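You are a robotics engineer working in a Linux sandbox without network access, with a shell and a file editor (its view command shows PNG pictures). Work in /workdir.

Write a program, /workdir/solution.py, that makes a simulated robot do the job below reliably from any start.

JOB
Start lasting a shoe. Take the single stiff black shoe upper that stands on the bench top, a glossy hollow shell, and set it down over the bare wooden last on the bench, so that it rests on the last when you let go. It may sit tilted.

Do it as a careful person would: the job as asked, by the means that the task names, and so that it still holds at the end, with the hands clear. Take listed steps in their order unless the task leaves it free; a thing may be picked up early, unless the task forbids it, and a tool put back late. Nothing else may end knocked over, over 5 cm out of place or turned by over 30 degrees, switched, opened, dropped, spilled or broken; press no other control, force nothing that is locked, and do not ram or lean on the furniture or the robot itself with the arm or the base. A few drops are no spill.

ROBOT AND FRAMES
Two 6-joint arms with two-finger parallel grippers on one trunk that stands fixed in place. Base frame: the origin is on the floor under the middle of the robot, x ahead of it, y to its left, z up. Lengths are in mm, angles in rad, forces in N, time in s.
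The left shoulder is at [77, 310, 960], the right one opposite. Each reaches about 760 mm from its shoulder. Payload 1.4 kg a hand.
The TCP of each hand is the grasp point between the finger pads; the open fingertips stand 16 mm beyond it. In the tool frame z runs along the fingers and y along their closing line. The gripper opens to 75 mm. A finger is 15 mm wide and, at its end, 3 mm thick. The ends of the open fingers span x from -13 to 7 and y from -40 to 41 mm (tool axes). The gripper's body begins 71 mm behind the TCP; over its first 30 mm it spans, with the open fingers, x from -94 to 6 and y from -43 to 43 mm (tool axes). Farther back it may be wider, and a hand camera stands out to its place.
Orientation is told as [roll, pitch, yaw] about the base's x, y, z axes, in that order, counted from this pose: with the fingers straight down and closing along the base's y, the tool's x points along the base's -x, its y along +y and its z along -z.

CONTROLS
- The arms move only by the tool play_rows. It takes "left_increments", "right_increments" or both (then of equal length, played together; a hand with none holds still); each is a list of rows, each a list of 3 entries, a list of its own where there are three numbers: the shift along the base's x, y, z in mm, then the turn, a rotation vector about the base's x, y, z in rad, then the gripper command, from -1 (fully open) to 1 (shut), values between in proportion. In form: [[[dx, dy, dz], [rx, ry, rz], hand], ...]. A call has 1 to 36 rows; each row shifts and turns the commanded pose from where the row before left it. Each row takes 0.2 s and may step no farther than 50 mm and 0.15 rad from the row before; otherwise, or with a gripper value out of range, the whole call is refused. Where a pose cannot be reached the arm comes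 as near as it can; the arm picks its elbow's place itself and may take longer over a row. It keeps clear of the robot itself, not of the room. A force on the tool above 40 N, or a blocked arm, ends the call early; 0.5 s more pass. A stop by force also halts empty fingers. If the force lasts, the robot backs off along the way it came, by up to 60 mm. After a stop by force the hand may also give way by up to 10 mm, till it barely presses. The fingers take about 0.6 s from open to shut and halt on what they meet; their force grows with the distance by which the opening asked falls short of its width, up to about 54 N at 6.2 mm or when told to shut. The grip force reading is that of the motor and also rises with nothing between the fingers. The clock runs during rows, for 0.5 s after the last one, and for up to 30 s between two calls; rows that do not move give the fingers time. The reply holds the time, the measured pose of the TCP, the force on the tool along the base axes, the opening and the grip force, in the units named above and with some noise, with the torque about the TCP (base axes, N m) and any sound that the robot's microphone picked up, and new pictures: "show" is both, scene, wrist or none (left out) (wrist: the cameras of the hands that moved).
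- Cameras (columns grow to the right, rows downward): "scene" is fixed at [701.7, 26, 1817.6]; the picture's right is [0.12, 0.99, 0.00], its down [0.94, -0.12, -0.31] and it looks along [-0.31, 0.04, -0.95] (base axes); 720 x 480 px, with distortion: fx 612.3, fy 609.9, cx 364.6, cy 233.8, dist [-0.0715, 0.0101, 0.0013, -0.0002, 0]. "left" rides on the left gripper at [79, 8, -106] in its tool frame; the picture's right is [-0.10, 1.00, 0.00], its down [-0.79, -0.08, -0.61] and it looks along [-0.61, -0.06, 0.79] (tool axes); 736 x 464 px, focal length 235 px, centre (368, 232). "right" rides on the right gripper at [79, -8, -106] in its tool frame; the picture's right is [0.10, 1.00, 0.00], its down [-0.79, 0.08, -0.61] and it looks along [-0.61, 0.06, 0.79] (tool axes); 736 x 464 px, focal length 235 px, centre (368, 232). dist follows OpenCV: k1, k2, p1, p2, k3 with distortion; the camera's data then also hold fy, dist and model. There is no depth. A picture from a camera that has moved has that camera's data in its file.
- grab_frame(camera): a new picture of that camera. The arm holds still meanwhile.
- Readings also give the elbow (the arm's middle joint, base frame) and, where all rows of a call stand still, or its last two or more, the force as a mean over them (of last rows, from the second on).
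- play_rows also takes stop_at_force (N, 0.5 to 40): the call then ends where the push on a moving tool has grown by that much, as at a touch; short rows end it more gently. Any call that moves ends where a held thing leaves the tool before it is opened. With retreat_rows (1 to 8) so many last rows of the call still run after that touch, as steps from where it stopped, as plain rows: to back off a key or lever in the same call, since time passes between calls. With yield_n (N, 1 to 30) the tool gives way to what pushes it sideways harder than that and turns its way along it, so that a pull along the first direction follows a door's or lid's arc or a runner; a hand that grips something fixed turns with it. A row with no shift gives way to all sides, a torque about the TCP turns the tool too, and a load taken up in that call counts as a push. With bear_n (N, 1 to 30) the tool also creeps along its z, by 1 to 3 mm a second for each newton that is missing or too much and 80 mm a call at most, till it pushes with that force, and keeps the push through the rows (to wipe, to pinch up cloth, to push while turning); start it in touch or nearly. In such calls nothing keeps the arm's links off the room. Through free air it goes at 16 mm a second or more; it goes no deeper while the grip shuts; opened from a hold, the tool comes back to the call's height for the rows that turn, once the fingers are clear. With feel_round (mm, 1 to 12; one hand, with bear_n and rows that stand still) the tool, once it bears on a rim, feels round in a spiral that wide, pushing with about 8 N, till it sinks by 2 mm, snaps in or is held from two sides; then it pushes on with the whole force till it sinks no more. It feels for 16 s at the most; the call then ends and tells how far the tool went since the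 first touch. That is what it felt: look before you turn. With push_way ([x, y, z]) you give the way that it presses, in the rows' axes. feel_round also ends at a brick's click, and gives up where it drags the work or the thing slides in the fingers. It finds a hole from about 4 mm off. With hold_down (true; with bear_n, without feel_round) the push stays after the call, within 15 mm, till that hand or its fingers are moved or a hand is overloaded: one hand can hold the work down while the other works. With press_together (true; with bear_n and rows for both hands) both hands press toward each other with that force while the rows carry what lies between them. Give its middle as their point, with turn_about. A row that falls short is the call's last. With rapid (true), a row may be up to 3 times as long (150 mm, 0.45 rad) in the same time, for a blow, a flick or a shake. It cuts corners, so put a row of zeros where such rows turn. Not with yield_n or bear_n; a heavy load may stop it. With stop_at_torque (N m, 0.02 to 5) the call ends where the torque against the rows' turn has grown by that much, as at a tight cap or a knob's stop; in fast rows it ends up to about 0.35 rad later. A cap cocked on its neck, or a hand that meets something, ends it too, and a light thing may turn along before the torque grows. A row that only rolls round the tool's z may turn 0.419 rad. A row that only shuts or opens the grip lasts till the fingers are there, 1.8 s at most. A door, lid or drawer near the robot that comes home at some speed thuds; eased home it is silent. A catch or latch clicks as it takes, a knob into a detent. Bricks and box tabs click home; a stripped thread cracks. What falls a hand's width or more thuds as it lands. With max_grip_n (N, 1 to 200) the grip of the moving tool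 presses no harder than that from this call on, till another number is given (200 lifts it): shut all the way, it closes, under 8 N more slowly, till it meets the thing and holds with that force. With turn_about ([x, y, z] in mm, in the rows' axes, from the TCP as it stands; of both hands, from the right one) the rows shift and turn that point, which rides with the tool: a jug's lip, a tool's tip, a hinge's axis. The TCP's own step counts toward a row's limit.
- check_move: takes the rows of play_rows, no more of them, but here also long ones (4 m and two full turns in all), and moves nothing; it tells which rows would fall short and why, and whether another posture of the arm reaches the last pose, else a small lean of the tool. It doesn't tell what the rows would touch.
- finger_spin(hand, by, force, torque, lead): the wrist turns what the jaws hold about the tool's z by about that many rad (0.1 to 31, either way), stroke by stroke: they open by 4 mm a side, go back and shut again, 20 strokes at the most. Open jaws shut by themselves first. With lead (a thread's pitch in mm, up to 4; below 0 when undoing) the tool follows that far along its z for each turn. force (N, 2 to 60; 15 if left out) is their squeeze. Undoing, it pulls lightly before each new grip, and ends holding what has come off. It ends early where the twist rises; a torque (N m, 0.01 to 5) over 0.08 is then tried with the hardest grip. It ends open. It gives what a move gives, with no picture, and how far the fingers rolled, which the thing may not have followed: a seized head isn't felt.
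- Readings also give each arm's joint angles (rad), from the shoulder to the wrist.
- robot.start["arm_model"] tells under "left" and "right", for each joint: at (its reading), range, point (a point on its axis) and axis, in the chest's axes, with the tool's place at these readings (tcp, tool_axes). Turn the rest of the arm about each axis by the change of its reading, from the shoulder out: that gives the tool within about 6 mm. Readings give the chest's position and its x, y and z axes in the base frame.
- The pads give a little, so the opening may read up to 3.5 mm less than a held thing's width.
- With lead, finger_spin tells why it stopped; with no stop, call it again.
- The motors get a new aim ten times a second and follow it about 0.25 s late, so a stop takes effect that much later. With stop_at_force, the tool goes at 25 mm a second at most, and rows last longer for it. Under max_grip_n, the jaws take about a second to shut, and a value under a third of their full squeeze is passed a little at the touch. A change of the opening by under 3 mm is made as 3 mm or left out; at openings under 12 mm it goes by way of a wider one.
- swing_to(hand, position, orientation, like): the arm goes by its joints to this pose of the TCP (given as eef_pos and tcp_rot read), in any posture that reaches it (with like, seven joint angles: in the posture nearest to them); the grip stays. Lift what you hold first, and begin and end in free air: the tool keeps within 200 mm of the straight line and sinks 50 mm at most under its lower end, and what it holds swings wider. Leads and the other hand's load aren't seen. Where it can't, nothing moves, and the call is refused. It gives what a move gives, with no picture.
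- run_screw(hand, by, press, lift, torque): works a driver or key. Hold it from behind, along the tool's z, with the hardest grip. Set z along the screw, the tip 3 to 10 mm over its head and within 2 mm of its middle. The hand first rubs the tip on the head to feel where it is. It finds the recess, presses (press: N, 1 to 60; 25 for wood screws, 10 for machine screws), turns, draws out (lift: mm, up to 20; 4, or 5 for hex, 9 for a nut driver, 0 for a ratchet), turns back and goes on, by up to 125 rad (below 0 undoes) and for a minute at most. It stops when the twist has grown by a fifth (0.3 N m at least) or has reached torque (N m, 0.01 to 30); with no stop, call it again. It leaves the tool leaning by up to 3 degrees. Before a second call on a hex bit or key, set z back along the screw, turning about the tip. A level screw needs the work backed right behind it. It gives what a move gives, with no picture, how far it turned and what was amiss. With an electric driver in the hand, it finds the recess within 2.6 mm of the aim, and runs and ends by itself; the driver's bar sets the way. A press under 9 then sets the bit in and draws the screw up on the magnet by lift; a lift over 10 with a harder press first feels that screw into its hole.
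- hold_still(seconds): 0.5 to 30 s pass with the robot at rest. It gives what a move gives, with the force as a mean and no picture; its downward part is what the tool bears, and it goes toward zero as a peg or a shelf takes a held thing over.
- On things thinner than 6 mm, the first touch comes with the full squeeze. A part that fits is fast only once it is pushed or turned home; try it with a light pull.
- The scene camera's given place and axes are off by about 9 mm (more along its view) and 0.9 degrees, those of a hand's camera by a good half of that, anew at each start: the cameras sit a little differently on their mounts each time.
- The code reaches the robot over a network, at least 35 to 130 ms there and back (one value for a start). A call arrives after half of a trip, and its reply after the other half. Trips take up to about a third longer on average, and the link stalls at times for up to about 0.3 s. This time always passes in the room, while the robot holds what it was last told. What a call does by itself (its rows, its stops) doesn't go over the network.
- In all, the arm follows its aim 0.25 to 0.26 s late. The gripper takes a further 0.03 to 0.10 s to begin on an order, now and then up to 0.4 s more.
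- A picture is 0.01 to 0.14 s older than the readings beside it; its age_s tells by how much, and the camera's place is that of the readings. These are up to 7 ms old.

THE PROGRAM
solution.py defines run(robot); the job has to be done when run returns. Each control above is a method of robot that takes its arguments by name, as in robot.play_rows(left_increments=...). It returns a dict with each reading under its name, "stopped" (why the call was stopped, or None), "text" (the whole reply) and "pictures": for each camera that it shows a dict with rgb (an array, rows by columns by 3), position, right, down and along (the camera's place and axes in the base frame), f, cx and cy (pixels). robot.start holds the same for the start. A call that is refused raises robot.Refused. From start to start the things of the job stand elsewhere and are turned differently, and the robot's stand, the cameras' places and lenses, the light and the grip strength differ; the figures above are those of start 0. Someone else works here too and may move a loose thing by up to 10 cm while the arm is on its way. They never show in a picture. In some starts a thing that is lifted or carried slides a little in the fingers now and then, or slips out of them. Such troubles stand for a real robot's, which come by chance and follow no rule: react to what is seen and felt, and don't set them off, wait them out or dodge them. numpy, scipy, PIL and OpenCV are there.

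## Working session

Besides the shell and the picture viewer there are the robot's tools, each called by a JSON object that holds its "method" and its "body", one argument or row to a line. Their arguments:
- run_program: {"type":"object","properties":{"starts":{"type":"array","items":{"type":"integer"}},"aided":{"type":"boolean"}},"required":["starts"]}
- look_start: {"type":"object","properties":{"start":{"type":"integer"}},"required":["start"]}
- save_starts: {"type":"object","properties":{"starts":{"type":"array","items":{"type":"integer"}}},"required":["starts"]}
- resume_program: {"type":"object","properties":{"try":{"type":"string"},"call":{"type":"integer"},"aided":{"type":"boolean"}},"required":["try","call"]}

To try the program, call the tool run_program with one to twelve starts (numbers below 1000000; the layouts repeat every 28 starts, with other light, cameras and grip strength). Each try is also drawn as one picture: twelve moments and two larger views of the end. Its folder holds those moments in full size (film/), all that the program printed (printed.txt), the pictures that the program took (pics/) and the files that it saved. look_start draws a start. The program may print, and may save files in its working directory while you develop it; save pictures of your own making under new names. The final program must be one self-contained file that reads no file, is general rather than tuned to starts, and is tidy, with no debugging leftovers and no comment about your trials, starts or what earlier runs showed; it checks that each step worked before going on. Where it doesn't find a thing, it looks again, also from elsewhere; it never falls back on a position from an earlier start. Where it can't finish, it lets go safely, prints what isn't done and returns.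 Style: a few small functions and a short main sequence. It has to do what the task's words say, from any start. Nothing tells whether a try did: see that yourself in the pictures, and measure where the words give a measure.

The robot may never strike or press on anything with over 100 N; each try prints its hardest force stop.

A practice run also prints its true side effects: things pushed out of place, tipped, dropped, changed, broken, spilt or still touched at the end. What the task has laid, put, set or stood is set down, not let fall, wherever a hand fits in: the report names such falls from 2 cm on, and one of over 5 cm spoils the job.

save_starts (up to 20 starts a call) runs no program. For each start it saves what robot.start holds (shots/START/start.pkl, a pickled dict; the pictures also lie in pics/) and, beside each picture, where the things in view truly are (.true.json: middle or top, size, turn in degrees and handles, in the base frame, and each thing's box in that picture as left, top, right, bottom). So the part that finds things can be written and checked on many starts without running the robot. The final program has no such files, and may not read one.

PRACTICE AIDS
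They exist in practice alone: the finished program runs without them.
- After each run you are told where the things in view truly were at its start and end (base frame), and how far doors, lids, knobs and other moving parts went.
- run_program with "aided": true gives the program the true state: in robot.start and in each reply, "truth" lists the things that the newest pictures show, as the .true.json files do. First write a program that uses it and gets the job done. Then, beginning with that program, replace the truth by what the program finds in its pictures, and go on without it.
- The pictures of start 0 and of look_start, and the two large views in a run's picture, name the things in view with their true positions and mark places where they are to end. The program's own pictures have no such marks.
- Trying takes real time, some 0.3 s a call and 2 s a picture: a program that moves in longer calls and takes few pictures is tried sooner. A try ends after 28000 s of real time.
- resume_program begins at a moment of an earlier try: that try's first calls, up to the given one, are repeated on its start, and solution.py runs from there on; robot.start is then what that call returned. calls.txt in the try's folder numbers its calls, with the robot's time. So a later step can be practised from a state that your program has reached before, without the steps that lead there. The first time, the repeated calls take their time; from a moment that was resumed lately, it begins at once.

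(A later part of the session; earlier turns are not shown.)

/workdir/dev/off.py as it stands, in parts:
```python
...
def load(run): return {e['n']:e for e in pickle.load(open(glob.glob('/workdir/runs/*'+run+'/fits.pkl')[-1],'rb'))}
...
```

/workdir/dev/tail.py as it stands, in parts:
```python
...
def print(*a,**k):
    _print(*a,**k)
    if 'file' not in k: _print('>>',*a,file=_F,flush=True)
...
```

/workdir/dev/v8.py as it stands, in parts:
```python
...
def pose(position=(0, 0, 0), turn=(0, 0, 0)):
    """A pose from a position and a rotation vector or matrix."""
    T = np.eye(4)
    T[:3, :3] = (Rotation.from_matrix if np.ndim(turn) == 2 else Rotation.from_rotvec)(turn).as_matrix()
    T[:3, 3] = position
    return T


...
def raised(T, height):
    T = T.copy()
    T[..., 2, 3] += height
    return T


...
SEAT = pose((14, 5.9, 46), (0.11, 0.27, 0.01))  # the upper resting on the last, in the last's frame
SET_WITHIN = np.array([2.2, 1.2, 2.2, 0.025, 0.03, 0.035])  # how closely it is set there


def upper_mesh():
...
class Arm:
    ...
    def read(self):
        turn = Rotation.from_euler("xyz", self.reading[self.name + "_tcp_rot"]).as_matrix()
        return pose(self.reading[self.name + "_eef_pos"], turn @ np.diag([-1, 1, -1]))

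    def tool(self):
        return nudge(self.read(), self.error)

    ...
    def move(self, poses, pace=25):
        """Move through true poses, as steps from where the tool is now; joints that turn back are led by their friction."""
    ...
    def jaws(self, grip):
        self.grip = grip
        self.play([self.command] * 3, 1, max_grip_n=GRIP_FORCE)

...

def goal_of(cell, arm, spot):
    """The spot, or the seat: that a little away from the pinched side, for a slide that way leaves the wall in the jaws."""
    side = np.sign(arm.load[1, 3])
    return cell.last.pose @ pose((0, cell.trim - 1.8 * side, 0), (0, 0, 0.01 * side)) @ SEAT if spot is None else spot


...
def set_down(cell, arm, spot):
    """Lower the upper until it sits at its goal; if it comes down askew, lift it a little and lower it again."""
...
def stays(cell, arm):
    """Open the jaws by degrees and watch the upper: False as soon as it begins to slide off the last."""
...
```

```bash
cd /workdir/dev; cat >> reg.py <<'E'
print()
y=np.array([x['dy'] for x in X])
for fs in (('wy','cam'),('wy','cam','sy'),('wy','cam','syaw'),('wy','cam','syaw','cy'),('wy','heel'),('wy','heel','syaw'),('wy','cam','cy')):
    A=np.array([[1]+[x[f] for f in fs] for x in X],float); r=np.zeros(len(y))
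    for l in set(lay):
        m=lay==l; b=np.linalg.lstsq(A[~m],y[~m],rcond=None)[0]; r[m]=y[m]-A[m]@b
    b=np.linalg.lstsq(A,y,rcond=None)[0]; print(fs,r.std().round(2),b.round(2))
R=collections.defaultdict(list)
for x,p in zip(X,A@b): R[x['side'],x['key']].append((x['dy'],p,x['cam'],x['wy']))
for k in sorted(R): print(k[0],k[1],len(R[k]),np.mean(R[k],0).round(1),end=' ; ')
E
python3 reg.py | sed -n '28,$p'
```

```text
('wy', 'cam') 1.49 [1.4  0.51 1.65]
('wy', 'cam', 'sy') 1.38 [ 1.14  0.47  1.9  -2.66]
('wy', 'cam', 'syaw') 1.5 [1.35 0.38 1.74 0.27]
('wy', 'cam', 'syaw', 'cy') 1.24 [ 0.97  1.08  1.67 -0.05 -1.4 ]
('wy', 'heel') 1.54 [0.72 0.63 1.55]
('wy', 'heel', 'syaw') 1.42 [0.24 0.2  2.38 1.02]
('wy', 'cam', 'cy') 1.22 [ 0.96  1.05  1.68 -1.38]
-1.0 (0, 'l', 13) 6 [ 0.2  1.  -0.8  1. ] ; -1.0 (0, 'r', 16) 1 [ 0.7  0.8 -0.3 -0. ] ; -1.0 (0, 'r', 18) 3 [ 2.2  2.2  0.5 -0.1] ; -1.0 (2, 'r', 15) 1 [ 0.2  0.5 -0.5 -0.1] ; -1.0 (2, 'r', 18) 1 [ 2.9  2.2  0.5 -0.1] ; -1.0 (2, 'r', 19) 2 [ 2.   2.1  0.5 -0.1] ; -1.0 (3, 'r', 15) 1 [ 1.   0.6 -0.5 -0.9] ; -1.0 (5, 'l', 14) 5 [ 0.5 -0.1 -0.6  0.4] ; -1.0 (5, 'l', 15) 4 [-0.6  0.2 -0.5  0.4] ; -1.0 (5, 'l', 17) 2 [2.1 1.9 0.6 0.4] ; -1.0 (5, 'r', 18) 1 [2.4 2.  0.5 0.6] ; -1.0 (7, 'r', 13) 1 [ 1.6  0.1 -0.8 -0.5] ; -1.0 (7, 'r', 14) 2 [ 1.7  0.4 -0.6 -0.5] ; -1.0 (7, 'r', 15) 4 [ 1.9  0.7 -0.5 -0.5] ; -1.0 (9, 'r', 19) 3 [1.7 1.7 0.5 0.9] ; -1.0 (10, 'l', 13) 3 [ 1.8  1.5 -0.8  1. ] ; -1.0 (10, 'r', 14) 1 [ 0.7  0.4 -0.6 -0.4] ; -1.0 (10, 'r', 15) 3 [ 1.   0.6 -0.5 -0.3] ; -1.0 (10, 'r', 18) 4 [ 1.7  2.3  0.5 -0.4] ; -1.0 (12, 'l', 13) 1 [ 0.1  0.8 -0.8  0.9] ; -1.0 (12, 'l', 14) 6 [ 0.9  1.1 -0.6  0.9] ; -1.0 (14, 'r', 13) 1 [ 0.2  0.3 -0.8 -0.2] ; -1.0 (14, 'r', 15) 1 [-1.1  0.9 -0.5 -0.2] ; -1.0 (14, 'r', 18) 1 [ 1.5  2.6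  0.5 -0.2] ; -1.0 (16, 'r', 14) 3 [-0.9  0.  -0.6 -1. ] ; -1.0 (16, 'r', 15) 1 [ 2.8  0.3 -0.5 -1. ] ; -1.0 (20, 'r', 18) 1 [3.5 2.  0.5 0.4] ; -1.0 (21, 'r', 14) 2 [-0.3  0.3 -0.6 -0.6] ; -1.0 (21, 'r', 15) 1 [ 0.   0.6 -0.5 -0.6] ; -1.0 (22, 'r', 15) 1 [-0.6  0.7 -0.5 -0.4] ; 1.0 (1, 'r', 3) 1 [-1.2 -0.1 -0.5 -0.7] ; 1.0 (1, 'r', 12) 5 [ 1.   1.4  0.4 -0.7] ; 1.0 (3, 'l', 11) 2 [2.4 3.5 0.2 0.7] ; 1.0 (3, 'l', 12) 4 [3.6 3.8 0.4 0.7] ; 1.0 (3, 'r', 12) 2 [ 0.8  2.1  0.4 -0.9] ; 1.0 (4, 'r', 0) 5 [0.3 1.1 0.2 1. ] ; 1.0 (6, 'r', 6) 2 [-0.3 -0.2 -0.5 -0.1] ; 1.0 (6, 'r', 7) 1 [-0.2 -0.3 -0.6 -0.1] ; 1.0 (8, 'r', 12) 3 [ 2.2  1.6  0.4 -0.9] ; 1.0 (11, 'r', 4) 3 [-0.   0.4 -0.4 -1. ] ; 1.0 (11, 'r', 10) 2 [ 1.8  1.1  0.1 -1. ] ; 1.0 (11, 'r', 12) 1 [ 1.5  1.7  0.4 -1. ] ; 1.0 (13, 'r', 1) 4 [ 0.5  0.5 -0.   0.9] ; 1.0 (13, 'r', 2) 1 [ 0.8  0.3 -0.2  0.9] ; 1.0 (15, 'r', 11) 3 [ 1.5  1.1  0.2 -0.3] ; 1.0 (15, 'r', 12) 1 [ 2.7  1.4  0.4 -0.3] ; 1.0 (16, 'r', 12) 1 [ 1.8  1.8  0.4 -1. ] ; 1.0 (17, 'r', 1) 3 [ 0.9  0.5 -0.   0.8] ; 1.0 (17, 'r', 7) 1 [ 2.  -0.4 -0.6  0.8] ; 1.0 (18, 'r', 0) 1 [0.5 1.  0.2 1. ] ; 1.0 (19, 'r', 4) 1 [ 0.8  0.1 -0.4 -0.5] ; 1.0 (19, 'r', 10) 1 [ 0.   0.8  0.1 -0.5] ; 1.0 (19, 'r', 12) 3 [ 0.5  1.4  0.4 -0.5] ; 1.0 (21, 'l', 12) 10 [4.3 3.7 0.4 1. ] ; 1.0 (23, 'l', 12) 1 [4.7 3.9 0.4 0.9] ; 1.0 (25, 'r', 1) 1 [ 1.8  0.5 -0.   0.9] ; 1.0 (27, 'r', 10) 1 [ 2.8  1.3  0.1 -1. ] ; 
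```

```bash
cd /workdir/dev; cat >> reg.py <<'E'
print('\n---')
for x in X: x['bx']=-x['syaw']; x['byl']=x['cy']*(x['arm']>0); x['byr']=x['cy']*(x['arm']<0)
for fs in (('cam','bx','byl','byr'),('cam','bx','byl'),('cam','byl')):
    A=np.array([[1]+[x[f] for f in fs] for x in X],float); r=np.zeros(len(y))
    for l in set(lay):
        m=lay==l; b=np.linalg.lstsq(A[~m],y[~m],rcond=None)[0]; r[m]=y[m]-A[m]@b
    b=np.linalg.lstsq(A,y,rcond=None)[0]; print(fs,r.std().round(2),b.round(2),[ (r[np.array([x['side'] for x in X])==s].mean().round(2)) for s in (1,-1)])
E
python3 reg.py | sed -n '/^---/,$p'; cat exp_rep.py
```

```text
---
('cam', 'bx', 'byl', 'byr') 1.23 [ 1.01  1.5  -0.36 -2.39 -0.3 ] [np.float64(0.03), np.float64(0.01)]
('cam', 'bx', 'byl') 1.23 [ 1.06  1.45 -0.33 -2.35] [np.float64(-0.01), np.float64(0.05)]
('cam', 'byl') 1.26 [ 1.12  1.33 -2.44] [np.float64(-0.17), np.float64(0.22)]
def settle(cell, arm, first_load):
    good=0
    for _ in range(8):
        set_down(cell, arm, None)
        ok=stays(cell, arm); good+=ok
        print('REP',ok,file=_F,flush=True)
        load = pose((np.linalg.inv(cell.upper.pose) @ arm.tool())[:3, 3], arm.load[:3, :3])
        if (np.linalg.inv(first_load) @ load)[2, 3] < -7 or ok and good>=5:
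            return
        if ok: cell.trim=0.0
        else: trim_seat(cell)
        lift(cell, arm, load)
    raise Setback("the upper does not stay on the last")
```

```bash
cd /workdir/dev; python3 - <<'E'
s=open('main.py').read()
s=s.replace('''def goal_of(cell, arm, spot):
    """The spot, or the seat: that a little away from the pinched side, for a slide that way leaves the wall in the jaws."""
    side = np.sign(arm.load[1, 3])
    return cell.last.pose @ pose((0, cell.trim - 1.8 * side, 0), (0, 0, 0.01 * side)) @ SEAT if spot is None else spot
''','''def parallax(cell, arm):
    """How much farther to the last's left the held upper lies than it seems from where the hands' cameras are."""
    return (arm.load @ cell.told[arm.name])[1, 3] / 70 - 2.4 * cell.last.pose[1, 1] * (arm.name == "left")


def goal_of(cell, arm, spot):
    """The spot, or the seat: that a little away from the pinched side, for a slide that way leaves the wall in the jaws."""
    side = np.sign(arm.load[1, 3])
    aside = cell.trim - 1.8 * side - parallax(cell, arm)
    return cell.last.pose @ pose((0, aside, 0), (0, 0, 0.01 * side)) @ SEAT if spot is None else spot
''')
s=s.replace('''        set_down(cell, arm, None)
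        if stays(cell, arm):
''','''        set_down(cell, arm, None)
        height = (np.linalg.inv(cell.last.pose) @ cell.upper.pose)[2, 3]
        arm.move([raised(arm.tool(), min(BEDDED - height, 0))], 4)
        if stays(cell, arm):
''')
s=s.replace('''SET_WITHIN = np.array([2.2, 1.2, 2.2, 0.025, 0.03, 0.035])  # how closely it is set there
''','''SET_WITHIN = np.array([2.2, 1.2, 2.2, 0.025, 0.03, 0.035])  # how closely it is set there
BEDDED = SEAT[2, 3] - 2.5  # the height to which it is then eased down, so that the last bears it before the jaws open
''')
open('main.py','w').write(s)
E
diff main.py v8.py | head -40; cp main.py v9.py; cat main.py tail.py > ../solution.py; python3 -c "
print([120000+((l-120000)%28)+28*k for k in range(4) for l in (21,3,23)])"
```

```text
121d120
< BEDDED = SEAT[2, 3] - 2.5  # the height to which it is then eased down, so that the last bears it before the jaws open
765,769d763
< def parallax(cell, arm):
<     """How much farther to the last's left the held upper lies than it seems from where the hands' cameras are."""
<     return (arm.load @ cell.told[arm.name])[1, 3] / 70 - 2.4 * cell.last.pose[1, 1] * (arm.name == "left")
< 
< 
773,774c767
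<     aside = cell.trim - 1.8 * side - parallax(cell, arm)
<     return cell.last.pose @ pose((0, aside, 0), (0, 0, 0.01 * side)) @ SEAT if spot is None else spot
---
>     return cell.last.pose @ pose((0, cell.trim - 1.8 * side, 0), (0, 0, 0.01 * side)) @ SEAT if spot is None else spot
882,883d874
<         height = (np.linalg.inv(cell.last.pose) @ cell.upper.pose)[2, 3]
<         arm.move([raised(arm.tool(), min(BEDDED - height, 0))], 4)
[120001, 120011, 120003, 120029, 120039, 120031, 120057, 120067, 120059, 120085, 120095, 120087]
```

{"method": "run_program", "body": {
  "starts": [120001,120011,120003,120029,120039,120031,120057,120067,120059,120085,120113,120141],
  "aided": true
}}

```text
start 120001: the program ran to its end; ended at 163 s after 161 calls; force stops 0; side effects: none; picture: runs/044_start120001/film.png
truly, at the start (base frame, mm): stiffened upper middle [466.0, 173.0, 829.0], turned -73.0 degrees; right-foot square-toed flat last middle [446.0, -149.0, 839.0], turned 140.0 degrees; lasting margin middle [671.0, -198.0, 900.0], its own corners [[740.0, -170.0, 887.0], [622.0, -169.0, 914.0], [622.0, -222.0, 914.0], [740.0, -238.0, 887.0]], 44% lying open; lasting margin middle [671.0, -52.0, 901.0], its own corners [[740.0, -13.0, 887.0], [622.0, -28.0, 915.0], [622.0, -81.0, 916.0], [740.0, -81.0, 887.0]], 49% lying open; bench stove knob middle [650.0, 508.0, 858.0], turned to 0.0 degrees (shut 0.0, open 150.0)
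truly, at the end (base frame, mm): stiffened upper middle [425.0, -138.0, 870.0], turned 144.0 degrees; right-foot square-toed flat last middle [446.0, -149.0, 839.0], turned 140.0 degrees
truly, parts that move: bench stove knob turns from 0 (shut) to 150 (open) degrees: 0 at the start, 0 to 0 on the way, 0 at the end; pincer handle turns from 0 (shut) to 42 (open) degrees: 10 at the start, 10 to 10 on the way, 10 at the end
The upper rests on the last.

start 120011: the program ran to its end; ended at 159 s after 157 calls; force stops 0; side effects: none; picture: runs/044_start120011/film.png
truly, at the start (base frame, mm): stiffened upper middle [530.0, 177.0, 829.0], turned 114.0 degrees; right-foot square-toed flat last middle [546.0, -48.0, 839.0], turned -178.0 degrees
truly, at the end (base frame, mm): stiffened upper middle [519.0, -50.0, 868.0], turned -177.0 degrees; right-foot square-toed flat last middle [546.0, -48.0, 839.0], turned -178.0 degrees
truly, parts that move: bench stove knob turns from 0 (shut) to 150 (open) degrees: 0 at the start, 0 to 0 on the way, 0 at the end; pincer handle turns from 0 (shut) to 42 (open) degrees: 10 at the start, 10 to 10 on the way, 10 at the end
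The upper rests on the last.

start 120003: the program ran to its end; ended at 195 s after 193 calls; force stops 0; side effects: none; picture: runs/044_start120003/film.png
truly, at the start (base frame, mm): stiffened upper middle [554.0, 216.0, 829.0], turned 93.0 degrees; right-foot square-toed flat last middle [528.0, -113.0, 839.0], turned 159.0 degrees
truly, at the end (base frame, mm): stiffened upper middle [504.0, -107.0, 869.0], turned 162.0 degrees; right-foot square-toed flat last middle [528.0, -113.0, 839.0], turned 159.0 degrees
truly, parts that move: bench stove knob turns from 0 (shut) to 150 (open) degrees: 0 at the start, 0 to 0 on the way, 0 at the end; pincer handle turns from 0 (shut) to 42 (open) degrees: 10 at the start, 10 to 10 on the way, 10 at the end
The upper rests on the last.

start 120029: the program ran to its end; ended at 165 s after 164 calls; force stops 0; side effects: none; picture: runs/044_start120029/film.png
truly, at the start (base frame, mm): stiffened upper middle [466.0, 173.0, 829.0], turned -73.0 degrees; right-foot square-toed flat last middle [446.0, -149.0, 839.0], turned 140.0 degrees; lasting margin middle [671.0, -52.0, 901.0], its own corners [[740.0, -13.0, 887.0], [622.0, -28.0, 915.0], [622.0, -81.0, 916.0], [740.0, -81.0, 887.0]], 49% lying open; bench stove knob middle [650.0, 508.0, 858.0], turned to 0.0 degrees (shut 0.0, open 150.0); lasting margin middle [671.0, -198.0, 900.0], its own corners [[740.0, -170.0, 887.0], [622.0, -169.0, 914.0], [622.0, -222.0, 914.0], [740.0, -238.0, 887.0]], 44% lying open
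truly, at the end (base frame, mm): stiffened upper middle [430.0, -134.0, 869.0], turned 142.0 degrees; right-foot square-toed flat last middle [446.0, -149.0, 839.0], turned 140.0 degrees
truly, parts that move: bench stove knob turns from 0 (shut) to 150 (open) degrees: 0 at the start, 0 to 0 on the way, 0 at the end; heel tack slides from 0 (shut) to 10 (open) mm: 0 at the start, 0 to 0 on the way, 0 at the end; pincer handle turns from 0 (shut) to 42 (open) degrees: 10 at the start, 10 to 10 on the way, 10 at the end
The upper rests on the last.

start 120039: the program ran to its end; ended at 184 s after 152 calls; force stops 0; side effects: none; picture: runs/044_start120039/film.png
truly, at the start (base frame, mm): stiffened upper middle [530.0, 177.0, 829.0], turned 114.0 degrees; right-foot square-toed flat last middle [546.0, -48.0, 839.0], turned -178.0 degrees
truly, at the end (base frame, mm): stiffened upper middle [520.0, -51.0, 869.0], turned -175.0 degrees; right-foot square-toed flat last middle [546.0, -48.0, 839.0], turned -178.0 degrees
truly, parts that move: bench stove knob turns from 0 (shut) to 150 (open) degrees: 0 at the start, 0 to 0 on the way, 0 at the end; pincer handle turns from 0 (shut) to 42 (open) degrees: 10 at the start, 10 to 10 on the way, 10 at the end
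The upper rests on the last.

start 120031: the program ran to its end; ended at 179 s after 189 calls; force stops 0; side effects: none; picture: runs/044_start120031/film.png
truly, at the start (base frame, mm): stiffened upper middle [554.0, 216.0, 829.0], turned 93.0 degrees; right-foot square-toed flat last middle [528.0, -113.0, 839.0], turned 159.0 degrees
truly, at the end (base frame, mm): stiffened upper middle [502.0, -101.0, 867.0], turned 163.0 degrees; right-foot square-toed flat last middle [528.0, -113.0, 839.0], turned 159.0 degrees
truly, parts that move: bench stove knob turns from 0 (shut) to 150 (open) degrees: 0 at the start, 0 to 0 on the way, 0 at the end; pincer handle turns from 0 (shut) to 42 (open) degrees: 10 at the start, 10 to 10 on the way, 10 at the end
The upper rests on the last.

start 120057: the program ran to its end; ended at 147 s after 154 calls; force stops 0; side effects: none; picture: runs/044_start120057/film.png
truly, at the start (base frame, mm): stiffened upper middle [466.0, 173.0, 829.0], turned -73.0 degrees; right-foot square-toed flat last middle [446.0, -149.0, 839.0], turned 140.0 degrees; bench stove knob middle [650.0, 508.0, 858.0], turned to 0.0 degrees (shut 0.0, open 150.0); lasting margin middle [671.0, -52.0, 901.0], its own corners [[740.0, -13.0, 887.0], [622.0, -28.0, 915.0], [622.0, -81.0, 916.0], [740.0, -80.0, 887.0]], 49% lying open; lasting margin middle [671.0, -198.0, 900.0], its own corners [[740.0, -170.0, 887.0], [622.0, -169.0, 914.0], [622.0, -222.0, 914.0], [740.0, -237.0, 887.0]], 44% lying open
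truly, at the end (base frame, mm): stiffened upper middle [430.0, -135.0, 870.0], turned 142.0 degrees; right-foot square-toed flat last middle [446.0, -149.0, 839.0], turned 140.0 degrees
truly, parts that move: bench stove knob turns from 0 (shut) to 150 (open) degrees: 0 at the start, 0 to 0 on the way, 0 at the end; heel tack slides from 0 (shut) to 10 (open) mm: 0 at the start, 0 to 0 on the way, 0 at the end; pincer handle turns from 0 (shut) to 42 (open) degrees: 10 at the start, 10 to 10 on the way, 10 at the end
The upper rests on the last.

start 120067: the program ran to its end; ended at 172 s after 161 calls; force stops 0; side effects: none; picture: runs/044_start120067/film.png
truly, at the start (base frame, mm): stiffened upper middle [530.0, 177.0, 829.0], turned 114.0 degrees; right-foot square-toed flat last middle [546.0, -48.0, 839.0], turned -178.0 degrees
truly, at the end (base frame, mm): stiffened upper middle [521.0, -49.0, 869.0], turned -175.0 degrees; right-foot square-toed flat last middle [546.0, -48.0, 839.0], turned -178.0 degrees
truly, parts that move: bench stove knob turns from 0 (shut) to 150 (open) degrees: 0 at the start, 0 to 0 on the way, 0 at the end; pincer handle turns from 0 (shut) to 42 (open) degrees: 10 at the start, 10 to 10 on the way, 10 at the end
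The upper rests on the last.

start 120059: the program ran to its end; ended at 157 s after 161 calls; force stops 0; side effects: none; picture: runs/044_start120059/film.png
truly, at the start (base frame, mm): stiffened upper middle [554.0, 216.0, 829.0], turned 93.0 degrees; right-foot square-toed flat last middle [528.0, -113.0, 839.0], turned 159.0 degrees
truly, at the end (base frame, mm): stiffened upper middle [502.0, -108.0, 868.0], turned 162.0 degrees; right-foot square-toed flat last middle [528.0, -113.0, 839.0], turned 159.0 degrees
truly, parts that move: bench stove knob turns from 0 (shut) to 150 (open) degrees: 0 at the start, 0 to 0 on the way, 0 at the end; pincer handle turns from 0 (shut) to 42 (open) degrees: 10 at the start, 10 to 10 on the way, 10 at the end
The upper rests on the last.

start 120085: the program ran to its end; ended at 157 s after 168 calls; force stops 0; side effects: none; picture: runs/044_start120085/film.png
truly, at the start (base frame, mm): stiffened upper middle [466.0, 173.0, 829.0], turned -73.0 degrees; right-foot square-toed flat last middle [446.0, -149.0, 839.0], turned 140.0 degrees; lasting margin middle [671.0, -52.0, 901.0], its own corners [[740.0, -13.0, 887.0], [622.0, -28.0, 915.0], [622.0, -81.0, 916.0], [740.0, -81.0, 887.0]], 49% lying open; bench stove knob middle [650.0, 508.0, 858.0], turned to 0.0 degrees (shut 0.0, open 150.0); lasting margin middle [671.0, -198.0, 900.0], its own corners [[740.0, -170.0, 887.0], [622.0, -169.0, 914.0], [622.0, -222.0, 914.0], [740.0, -238.0, 887.0]], 44% lying open
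truly, at the end (base frame, mm): stiffened upper middle [427.0, -135.0, 869.0], turned 144.0 degrees; right-foot square-toed flat last middle [446.0, -149.0, 839.0], turned 140.0 degrees
truly, parts that move: bench stove knob turns from 0 (shut) to 150 (open) degrees: 0 at the start, 0 to 0 on the way, 0 at the end; heel tack slides from 0 (shut) to 10 (open) mm: 0 at the start, 0 to 0 on the way, 0 at the end; pincer handle turns from 0 (shut) to 42 (open) degrees: 10 at the start, 10 to 10 on the way, 10 at the end
The upper rests on the last.

start 120113: the program ran to its end; ended at 158 s after 154 calls; force stops 0; side effects: none; picture: runs/044_start120113/film.png
truly, at the start (base frame, mm): stiffened upper middle [466.0, 173.0, 829.0], turned -73.0 degrees; right-foot square-toed flat last middle [446.0, -149.0, 839.0], turned 140.0 degrees; bench stove knob middle [650.0, 508.0, 858.0], turned to 0.0 degrees (shut 0.0, open 150.0); lasting margin middle [671.0, -52.0, 901.0], its own corners [[740.0, -13.0, 887.0], [622.0, -28.0, 915.0], [622.0, -81.0, 916.0], [740.0, -80.0, 887.0]], 49% lying open; lasting margin middle [671.0, -198.0, 900.0], its own corners [[740.0, -170.0, 887.0], [622.0, -169.0, 914.0], [622.0, -222.0, 914.0], [740.0, -237.0, 887.0]], 44% lying open
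truly, at the end (base frame, mm): stiffened upper middle [427.0, -135.0, 869.0], turned 143.0 degrees; right-foot square-toed flat last middle [446.0, -149.0, 839.0], turned 140.0 degrees
truly, parts that move: bench stove knob turns from 0 (shut) to 150 (open) degrees: 0 at the start, 0 to 0 on the way, 0 at the end; pincer handle turns from 0 (shut) to 42 (open) degrees: 10 at the start, 10 to 10 on the way, 10 at the end
The upper rests on the last.

start 120141: the program ran to its end; ended at 196 s after 198 calls; force stops 0; side effects: none; picture: runs/044_start120141/film.png
truly, at the start (base frame, mm): stiffened upper middle [466.0, 173.0, 829.0], turned -73.0 degrees; right-foot square-toed flat last middle [446.0, -149.0, 839.0], turned 140.0 degrees; lasting margin middle [671.0, -52.0, 901.0], its own corners [[740.0, -13.0, 887.0], [622.0, -28.0, 915.0], [622.0, -81.0, 916.0], [740.0, -81.0, 887.0]], 49% lying open; lasting margin middle [671.0, -198.0, 900.0], its own corners [[740.0, -170.0, 887.0], [622.0, -169.0, 914.0], [622.0, -222.0, 914.0], [740.0, -238.0, 887.0]], 44% lying open
truly, at the end (base frame, mm): stiffened upper middle [427.0, -138.0, 870.0], turned 144.0 degrees; right-foot square-toed flat last middle [446.0, -149.0, 839.0], turned 140.0 degrees
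truly, parts that move: bench stove knob turns from 0 (shut) to 150 (open) degrees: 0 at the start, 0 to 0 on the way, 0 at the end; pincer handle turns from 0 (shut) to 42 (open) degrees: 10 at the start, 10 to 10 on the way, 10 at the end
The upper rests on the last.
```

```bash
cd /workdir/dev; python3 rel2.py 044; grep -h "PLAN\|>>" ../runs/044*/log.txt | cut -c1-60 | sort | uniq -c
```

```text
120001 l12/0 (15  2.1 46.3|  6 16  1.3) g0.00 t[ 24  4.0  73] dc[ 1  4.8] (-4 2 -1|-0 -1 2) > (15  2.8 43.2|  7 16  1.6) >4 (15  1.5 43.0|  6 16  0.8)
120003 l12/0 (15  0.9 45.9|  6 15  1.2) g0.02 t[ 23  0.0  69] dc[ 0  2.0] (4 2 -1|2 3 3) > (16  1.6 45.5| 11 15  0.9) >2 (16  0.8 45.4| 18 15  1.8)
120003 l12/1 (13  2.7 45.7|  7 16  2.2) g0.04 t[ 22  3.0  70] dc[ 1  3.7] (9 1 10|1 9 4) > (16  3.3 44.4| 10 15  2.1) >4 (16  2.9 44.1| 10 16  1.5)
120011 l12/0 (14  2.4 47.3|  7 15  2.4) g0.04 t[ 25  2.0  70] dc[ 3  2.6] (-8 2 -3|1 2 3) > (16  4.9 46.2| 12 15  1.7) >4 (15  4.3 45.8| 12 15  0.8)
120029 l12/0 (14  2.4 47.8|  7 16  1.9) g0.00 t[ 23  1.0  73] dc[ 1  1.8] (-5 2 -2|-0 4 3) > (13  3.2 45.2| 14 16  1.3) >4 (13  2.3 45.1| 13 16  0.9)
120031 l12/0 (14  2.1 46.4|  8 15  3.0) g0.05 t[ 22  0.0  68] dc[ 1  1.3] (4 2 -1|1 2 4) > (15  1.5 46.7|  9 15  2.4) >2 (16  0.2 47.0| 18 15  3.3)
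120031 l12/1 (14  2.7 47.7|  6 15  1.7) g0.16 t[ 24  3.0  70] dc[ 2  3.0] (7 2 11|0 4 3) > (18  2.5 46.2|  6 16  2.1) >4 (19  1.2 45.7| 14 16  2.7)
120039 l11/0 (14  2.1 47.4|  6 15  2.2) g0.01 t[ 26  2.0  71] dc[ 4  2.8] (-0 2 -1|-0 0 3) > (14  3.1 45.8|  9 16  2.2) >4 (14  2.8 45.5|  9 16  1.8)
120057 l12/0 (13  2.0 46.1|  6 16  0.6) g0.02 t[ 21  2.0  71] dc[ 1  2.8] (-1 2 1|1 1 3) > (14  1.7 45.0| 11 16  0.6) >4 (13  1.1 44.8| 11 16  0.3)
120059 r15/0 (16  7.1 45.6|  6 15  1.7) g0.01 t[ 26  5.0  71] dc[ 3  1.0] (3 -2 -0|-1 1 -6) > (16  6.6 43.6|  6 16  1.5) >4 (17  6.2 43.8|  6 16  2.0)
120067 l11/0 (13  1.8 46.6|  7 15  2.3) g0.01 t[ 25  0.0  70] dc[ 4  1.6] (-1 2 -3|-0 -0 2) > (13  3.1 45.4| 10 16  2.2) >4 (13  2.9 45.5| 10 16  1.9)
120085 l12/0 (15  0.8 44.7|  7 15  2.0) g0.00 t[ 24  3.0  71] dc[ 2  5.3] (-1 2 2|0 1 1) > (14  0.4 43.1|  9 16  2.5) >4 (14 -0.7 42.6|  9 16  1.9)
120113 l12/0 (14  2.0 44.1|  6 16  1.2) g0.00 t[ 22  3.0  70] dc[ 0  3.9] (-1 2 -0|1 1 2) > (14  1.9 43.6|  9 16  1.3) >4 (14  0.5 43.2|  9 16  0.8)
120141 l12/0 (13  0.9 47.0|  7 16  2.6) g0.00 t[ 22 -1.0  73] dc[ 1  1.4] (-7 2 -3|-1 3 3) > (13 -2.9 46.5| 13 16 -0.3) >2 (13 -3.4 44.4| 16 16 -0.5)
120141 l12/1 (13  2.9 46.3|  6 16  2.0) g0.00 t[ 21  3.0  72] dc[ 0  3.0] (-2 4 2|1 2 1) > (13  2.9 43.8|  3 16  2.0) >4 (12  2.8 43.3|  5 16  1.7)
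     12 >> The upper rests on the last.
      1 PLAN left 11 None near/far 440 735
      1 PLAN left 11 None near/far 440 740
      1 PLAN left 12 None near/far 330 630
      1 PLAN left 12 None near/far 335 630
      1 PLAN left 12 None near/far 335 640
      1 PLAN left 12 None near/far 340 635
      1 PLAN left 12 None near/far 340 640
      1 PLAN left 12 None near/far 345 650
      1 PLAN left 12 None near/far 375 685
      1 PLAN left 12 None near/far 390 660
      1 PLAN left 12 None near/far 430 740
      1 PLAN left 15 (480 120 800|0 0 135) near/far 380 685
      1 PLAN left 15 (485 120 800|0 0 120) near/far 385 660
      1 PLAN left 15 (520 80 800|0 0 165) near/far 390 685
      1 PLAN left 15 (560 160 800|0 0 135) near/far 430 740
      1 PLAN left 42 (455 80 800|0 0 -150) near/far 325 630
      1 PLAN left 42 (465 80 800|0 0 -150) near/far 335 625
      1 PLAN left 42 (465 80 800|0 0 -150) near/far 335 630
      1 PLAN left 42 (465 80 800|0 0 -150) near/far 335 635
      1 PLAN left 42 (465 80 800|0 0 -150) near/far 335 640
      1 PLAN left 42 (475 80 800|0 0 -150) near/far 345 645
      1 PLAN left 46 (540 160 800|0 0 -135) near/far 440 735
      1 PLAN left 46 (540 160 800|0 0 -135) near/far 440 740
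      1 PLAN right 15 None near/far 390 685
```

```bash
cd /workdir/dev; cp main.py ../solution.py; python3 -m pyflakes ../solution.py 2>&1 | head; python3 -c "
import ast;ast.parse(open('/workdir/solution.py').read());print('ok')"; grep -n "open(\|pickle\|truth\|print(" ../solution.py
```

```text
python3.13: No module named pyflakes
ok
974:                print("The upper rests on the last.")
982:            print("Setback:", setback)
983:    print("Not done: the upper", "lies askew over the last." if over else "was not seen resting on the last.")
```

{"method": "run_program", "body": {
  "starts": [140000,140001,140002,140003,140004,140005,140006,140007,140008,140009,140010,140011]
}}

```text
start 140000: the program ran to its end; ended at 93 s after 98 calls; force stops 0; side effects: none; picture: runs/045_start140000/film.png
truly, at the start (base frame, mm): stiffened upper middle [503.0, 181.0, 829.0], turned 149.0 degrees; right-foot square-toed flat last middle [458.0, -217.0, 839.0], turned 107.0 degrees
truly, at the end (base frame, mm): stiffened upper middle [447.0, -192.0, 868.0], turned 108.0 degrees; right-foot square-toed flat last middle [458.0, -217.0, 839.0], turned 107.0 degrees
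truly, parts that move: bench stove knob turns from 0 (shut) to 150 (open) degrees: 0 at the start, 0 to 0 on the way, 0 at the end; pincer handle turns from 0 (shut) to 42 (open) degrees: 10 at the start, 10 to 10 on the way, 10 at the end
The upper rests on the last.

start 140001: the program ran to its end; ended at 235 s after 254 calls; force stops 0; side effects: none; picture: runs/045_start140001/film.png
truly, at the start (base frame, mm): stiffened upper middle [547.0, 130.0, 829.0], turned 58.0 degrees; right-foot square-toed flat last middle [563.0, -179.0, 839.0], turned -112.0 degrees
truly, at the end (base frame, mm): stiffened upper middle [558.0, -202.0, 869.0], turned -109.0 degrees; right-foot square-toed flat last middle [563.0, -179.0, 839.0], turned -112.0 degrees
truly, parts that move: pincer handle turns from 0 (shut) to 42 (open) degrees: 10 at the start, 10 to 10 on the way, 10 at the end; bench stove knob turns from 0 (shut) to 150 (open) degrees: 0 at the start, 0 to 0 on the way, 0 at the end
The upper rests on the last.

start 140002: the program ran to its end; ended at 166 s after 164 calls; force stops 0; side effects: none; picture: runs/045_start140002/film.png
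truly, at the start (base frame, mm): stiffened upper middle [502.0, 130.0, 829.0], turned -7.0 degrees; right-foot square-toed flat last middle [455.0, -223.0, 839.0], turned 108.0 degrees
truly, at the end (base frame, mm): stiffened upper middle [445.0, -202.0, 869.0], turned 109.0 degrees; right-foot square-toed flat last middle [455.0, -223.0, 839.0], turned 108.0 degrees
truly, parts that move: bench stove knob turns from 0 (shut) to 150 (open) degrees: 0 at the start, 0 to 0 on the way, 0 at the end; pincer handle turns from 0 (shut) to 42 (open) degrees: 10 at the start, 10 to 10 on the way, 10 at the end; heel tack slides from 0 (shut) to 10 (open) mm: 0 at the start, 0 to 0 on the way, 0 at the end
The upper rests on the last.

start 140003: the program ran to its end; ended at 156 s after 162 calls; force stops 0; side effects: none; picture: runs/045_start140003/film.png
truly, at the start (base frame, mm): stiffened upper middle [530.0, 177.0, 829.0], turned 114.0 degrees; right-foot square-toed flat last middle [546.0, -48.0, 839.0], turned -178.0 degrees
truly, at the end (base frame, mm): stiffened upper middle [520.0, -52.0, 868.0], turned -177.0 degrees; right-foot square-toed flat last middle [546.0, -48.0, 839.0], turned -178.0 degrees
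truly, parts that move: bench stove knob turns from 0 (shut) to 150 (open) degrees: 0 at the start, 0 to 0 on the way, 0 at the end; pincer handle turns from 0 (shut) to 42 (open) degrees: 10 at the start, 10 to 10 on the way, 10 at the end
The upper rests on the last.

start 140004: the program ran to its end; ended at 88 s after 99 calls; force stops 0; side effects: none; picture: runs/045_start140004/film.png
truly, at the start (base frame, mm): stiffened upper middle [491.0, 91.0, 829.0], turned 12.0 degrees; right-foot square-toed flat last middle [493.0, -157.0, 839.0], turned 35.0 degrees
truly, at the end (base frame, mm): stiffened upper middle [515.0, -145.0, 868.0], turned 39.0 degrees; right-foot square-toed flat last middle [493.0, -157.0, 839.0], turned 35.0 degrees
truly, parts that move: pincer handle turns from 0 (shut) to 42 (open) degrees: 10 at the start, 10 to 10 on the way, 10 at the end
The upper rests on the last.

start 140005: the program ran to its end; ended at 96 s after 96 calls; force stops 0; side effects: none; picture: runs/045_start140005/film.png
truly, at the start (base frame, mm): stiffened upper middle [458.0, 269.0, 829.0], turned -176.0 degrees; right-foot square-toed flat last middle [460.0, -139.0, 839.0], turned 73.0 degrees; lasting margin middle [671.0, -148.0, 900.0], its own corners [[740.0, -120.0, 887.0], [622.0, -119.0, 914.0], [622.0, -172.0, 914.0], [740.0, -188.0, 887.0]], 44% lying open; lasting margin middle [671.0, -2.0, 901.0], its own corners [[740.0, 37.0, 887.0], [622.0, 22.0, 915.0], [622.0, -31.0, 916.0], [740.0, -31.0, 887.0]], 49% lying open; bench stove knob middle [650.0, 558.0, 858.0], turned to 0.0 degrees (shut 0.0, open 150.0)
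truly, at the end (base frame, mm): stiffened upper middle [463.0, -115.0, 869.0], turned 76.0 degrees; right-foot square-toed flat last middle [460.0, -139.0, 839.0], turned 73.0 degrees
truly, parts that move: bench stove knob turns from 0 (shut) to 150 (open) degrees: 0 at the start, 0 to 0 on the way, 0 at the end; pincer handle turns from 0 (shut) to 42 (open) degrees: 10 at the start, 10 to 10 on the way, 10 at the end
The upper rests on the last.

start 140006: the program ran to its end; ended at 177 s after 184 calls; force stops 0; side effects: none; picture: runs/045_start140006/film.png
truly, at the start (base frame, mm): stiffened upper middle [522.0, 44.0, 829.0], turned 106.0 degrees; right-foot square-toed flat last middle [482.0, -233.0, 839.0], turned -79.0 degrees; lasting margin middle [721.0, -198.0, 900.0], its own corners [[790.0, -170.0, 887.0], [672.0, -169.0, 914.0], [672.0, -222.0, 914.0], [790.0, -238.0, 887.0]], 44% lying open
truly, at the end (base frame, mm): stiffened upper middle [488.0, -254.0, 870.0], turned -75.0 degrees; right-foot square-toed flat last middle [482.0, -233.0, 839.0], turned -79.0 degrees
truly, parts that move: pincer handle turns from 0 (shut) to 42 (open) degrees: 10 at the start, 10 to 10 on the way, 10 at the end; bench stove knob turns from 0 (shut) to 150 (open) degrees: 0 at the start, 0 to 0 on the way, 0 at the end
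Setback: the upper was not found
The upper rests on the last.

start 140007: the program ran to its end; ended at 202 s after 156 calls; force stops 0; side effects: none; picture: runs/045_start140007/film.png
truly, at the start (base frame, mm): stiffened upper middle [557.0, 26.0, 829.0], turned 97.0 degrees; right-foot square-toed flat last middle [528.0, -277.0, 839.0], turned 138.0 degrees
truly, at the end (base frame, mm): stiffened upper middle [506.0, -263.0, 868.0], turned 141.0 degrees; right-foot square-toed flat last middle [528.0, -277.0, 839.0], turned 138.0 degrees
truly, parts that move: pincer handle turns from 0 (shut) to 42 (open) degrees: 10 at the start, 10 to 10 on the way, 10 at the end
The upper rests on the last.

start 140008: the program ran to its end; ended at 157 s after 160 calls; force stops 0; side effects: none; picture: runs/045_start140008/film.png
truly, at the start (base frame, mm): stiffened upper middle [514.0, 211.0, 829.0], turned 126.0 degrees; right-foot square-toed flat last middle [508.0, -149.0, 839.0], turned -130.0 degrees
truly, at the end (base frame, mm): stiffened upper middle [497.0, -169.0, 870.0], turned -128.0 degrees; right-foot square-toed flat last middle [508.0, -149.0, 839.0], turned -130.0 degrees
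truly, parts that move: bench stove knob turns from 0 (shut) to 150 (open) degrees: 0 at the start, 0 to 0 on the way, 0 at the end; pincer handle turns from 0 (shut) to 42 (open) degrees: 10 at the start, 10 to 10 on the way, 10 at the end; heel tack slides from 0 (shut) to 10 (open) mm: 0 at the start, 0 to 0 on the way, 0 at the end
The upper rests on the last.

start 140009: the program ran to its end; ended at 168 s after 172 calls; force stops 0; side effects: none; picture: runs/045_start140009/film.png
truly, at the start (base frame, mm): stiffened upper middle [552.0, 44.0, 829.0], turned -107.0 degrees; right-foot square-toed flat last middle [546.0, -302.0, 839.0], turned 42.0 degrees
truly, at the end (base frame, mm): stiffened upper middle [561.0, -281.0, 869.0], turned 45.0 degrees; right-foot square-toed flat last middle [546.0, -302.0, 839.0], turned 42.0 degrees
truly, parts that move: bench stove knob turns from 0 (shut) to 150 (open) degrees: 0 at the start, 0 to 0 on the way, 0 at the end; pincer handle turns from 0 (shut) to 42 (open) degrees: 10 at the start, 10 to 10 on the way, 10 at the end
The upper rests on the last.

start 140010: the program ran to its end; ended at 252 s after 192 calls; force stops 0; side effects: none; picture: runs/045_start140010/film.png
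truly, at the start (base frame, mm): stiffened upper middle [499.0, 238.0, 829.0], turned -120.0 degrees; right-foot square-toed flat last middle [471.0, -174.0, 839.0], turned 129.0 degrees
truly, at the end (base frame, mm): stiffened upper middle [450.0, -157.0, 868.0], turned 132.0 degrees; right-foot square-toed flat last middle [471.0, -174.0, 839.0], turned 129.0 degrees
truly, parts that move: bench stove knob turns from 0 (shut) to 150 (open) degrees: 0 at the start, 0 to 0 on the way, 0 at the end; pincer handle turns from 0 (shut) to 42 (open) degrees: 10 at the start, 10 to 10 on the way, 10 at the end
Setback: the upper was not found
The upper rests on the last.

start 140011: the program ran to its end; ended at 146 s after 152 calls; force stops 0; side effects: none; picture: runs/045_start140011/film.png
truly, at the start (base frame, mm): stiffened upper middle [500.0, 160.0, 829.0], turned 13.0 degrees; right-foot square-toed flat last middle [526.0, -158.0, 839.0], turned -142.0 degrees
truly, at the end (base frame, mm): stiffened upper middle [509.0, -176.0, 869.0], turned -138.0 degrees; right-foot square-toed flat last middle [526.0, -158.0, 839.0], turned -142.0 degrees
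truly, parts that move: bench stove knob turns from 0 (shut) to 150 (open) degrees: 0 at the start, 0 to 0 on the way, 0 at the end; pincer handle turns from 0 (shut) to 42 (open) degrees: 10 at the start, 10 to 10 on the way, 10 at the end
The upper rests on the last.
```

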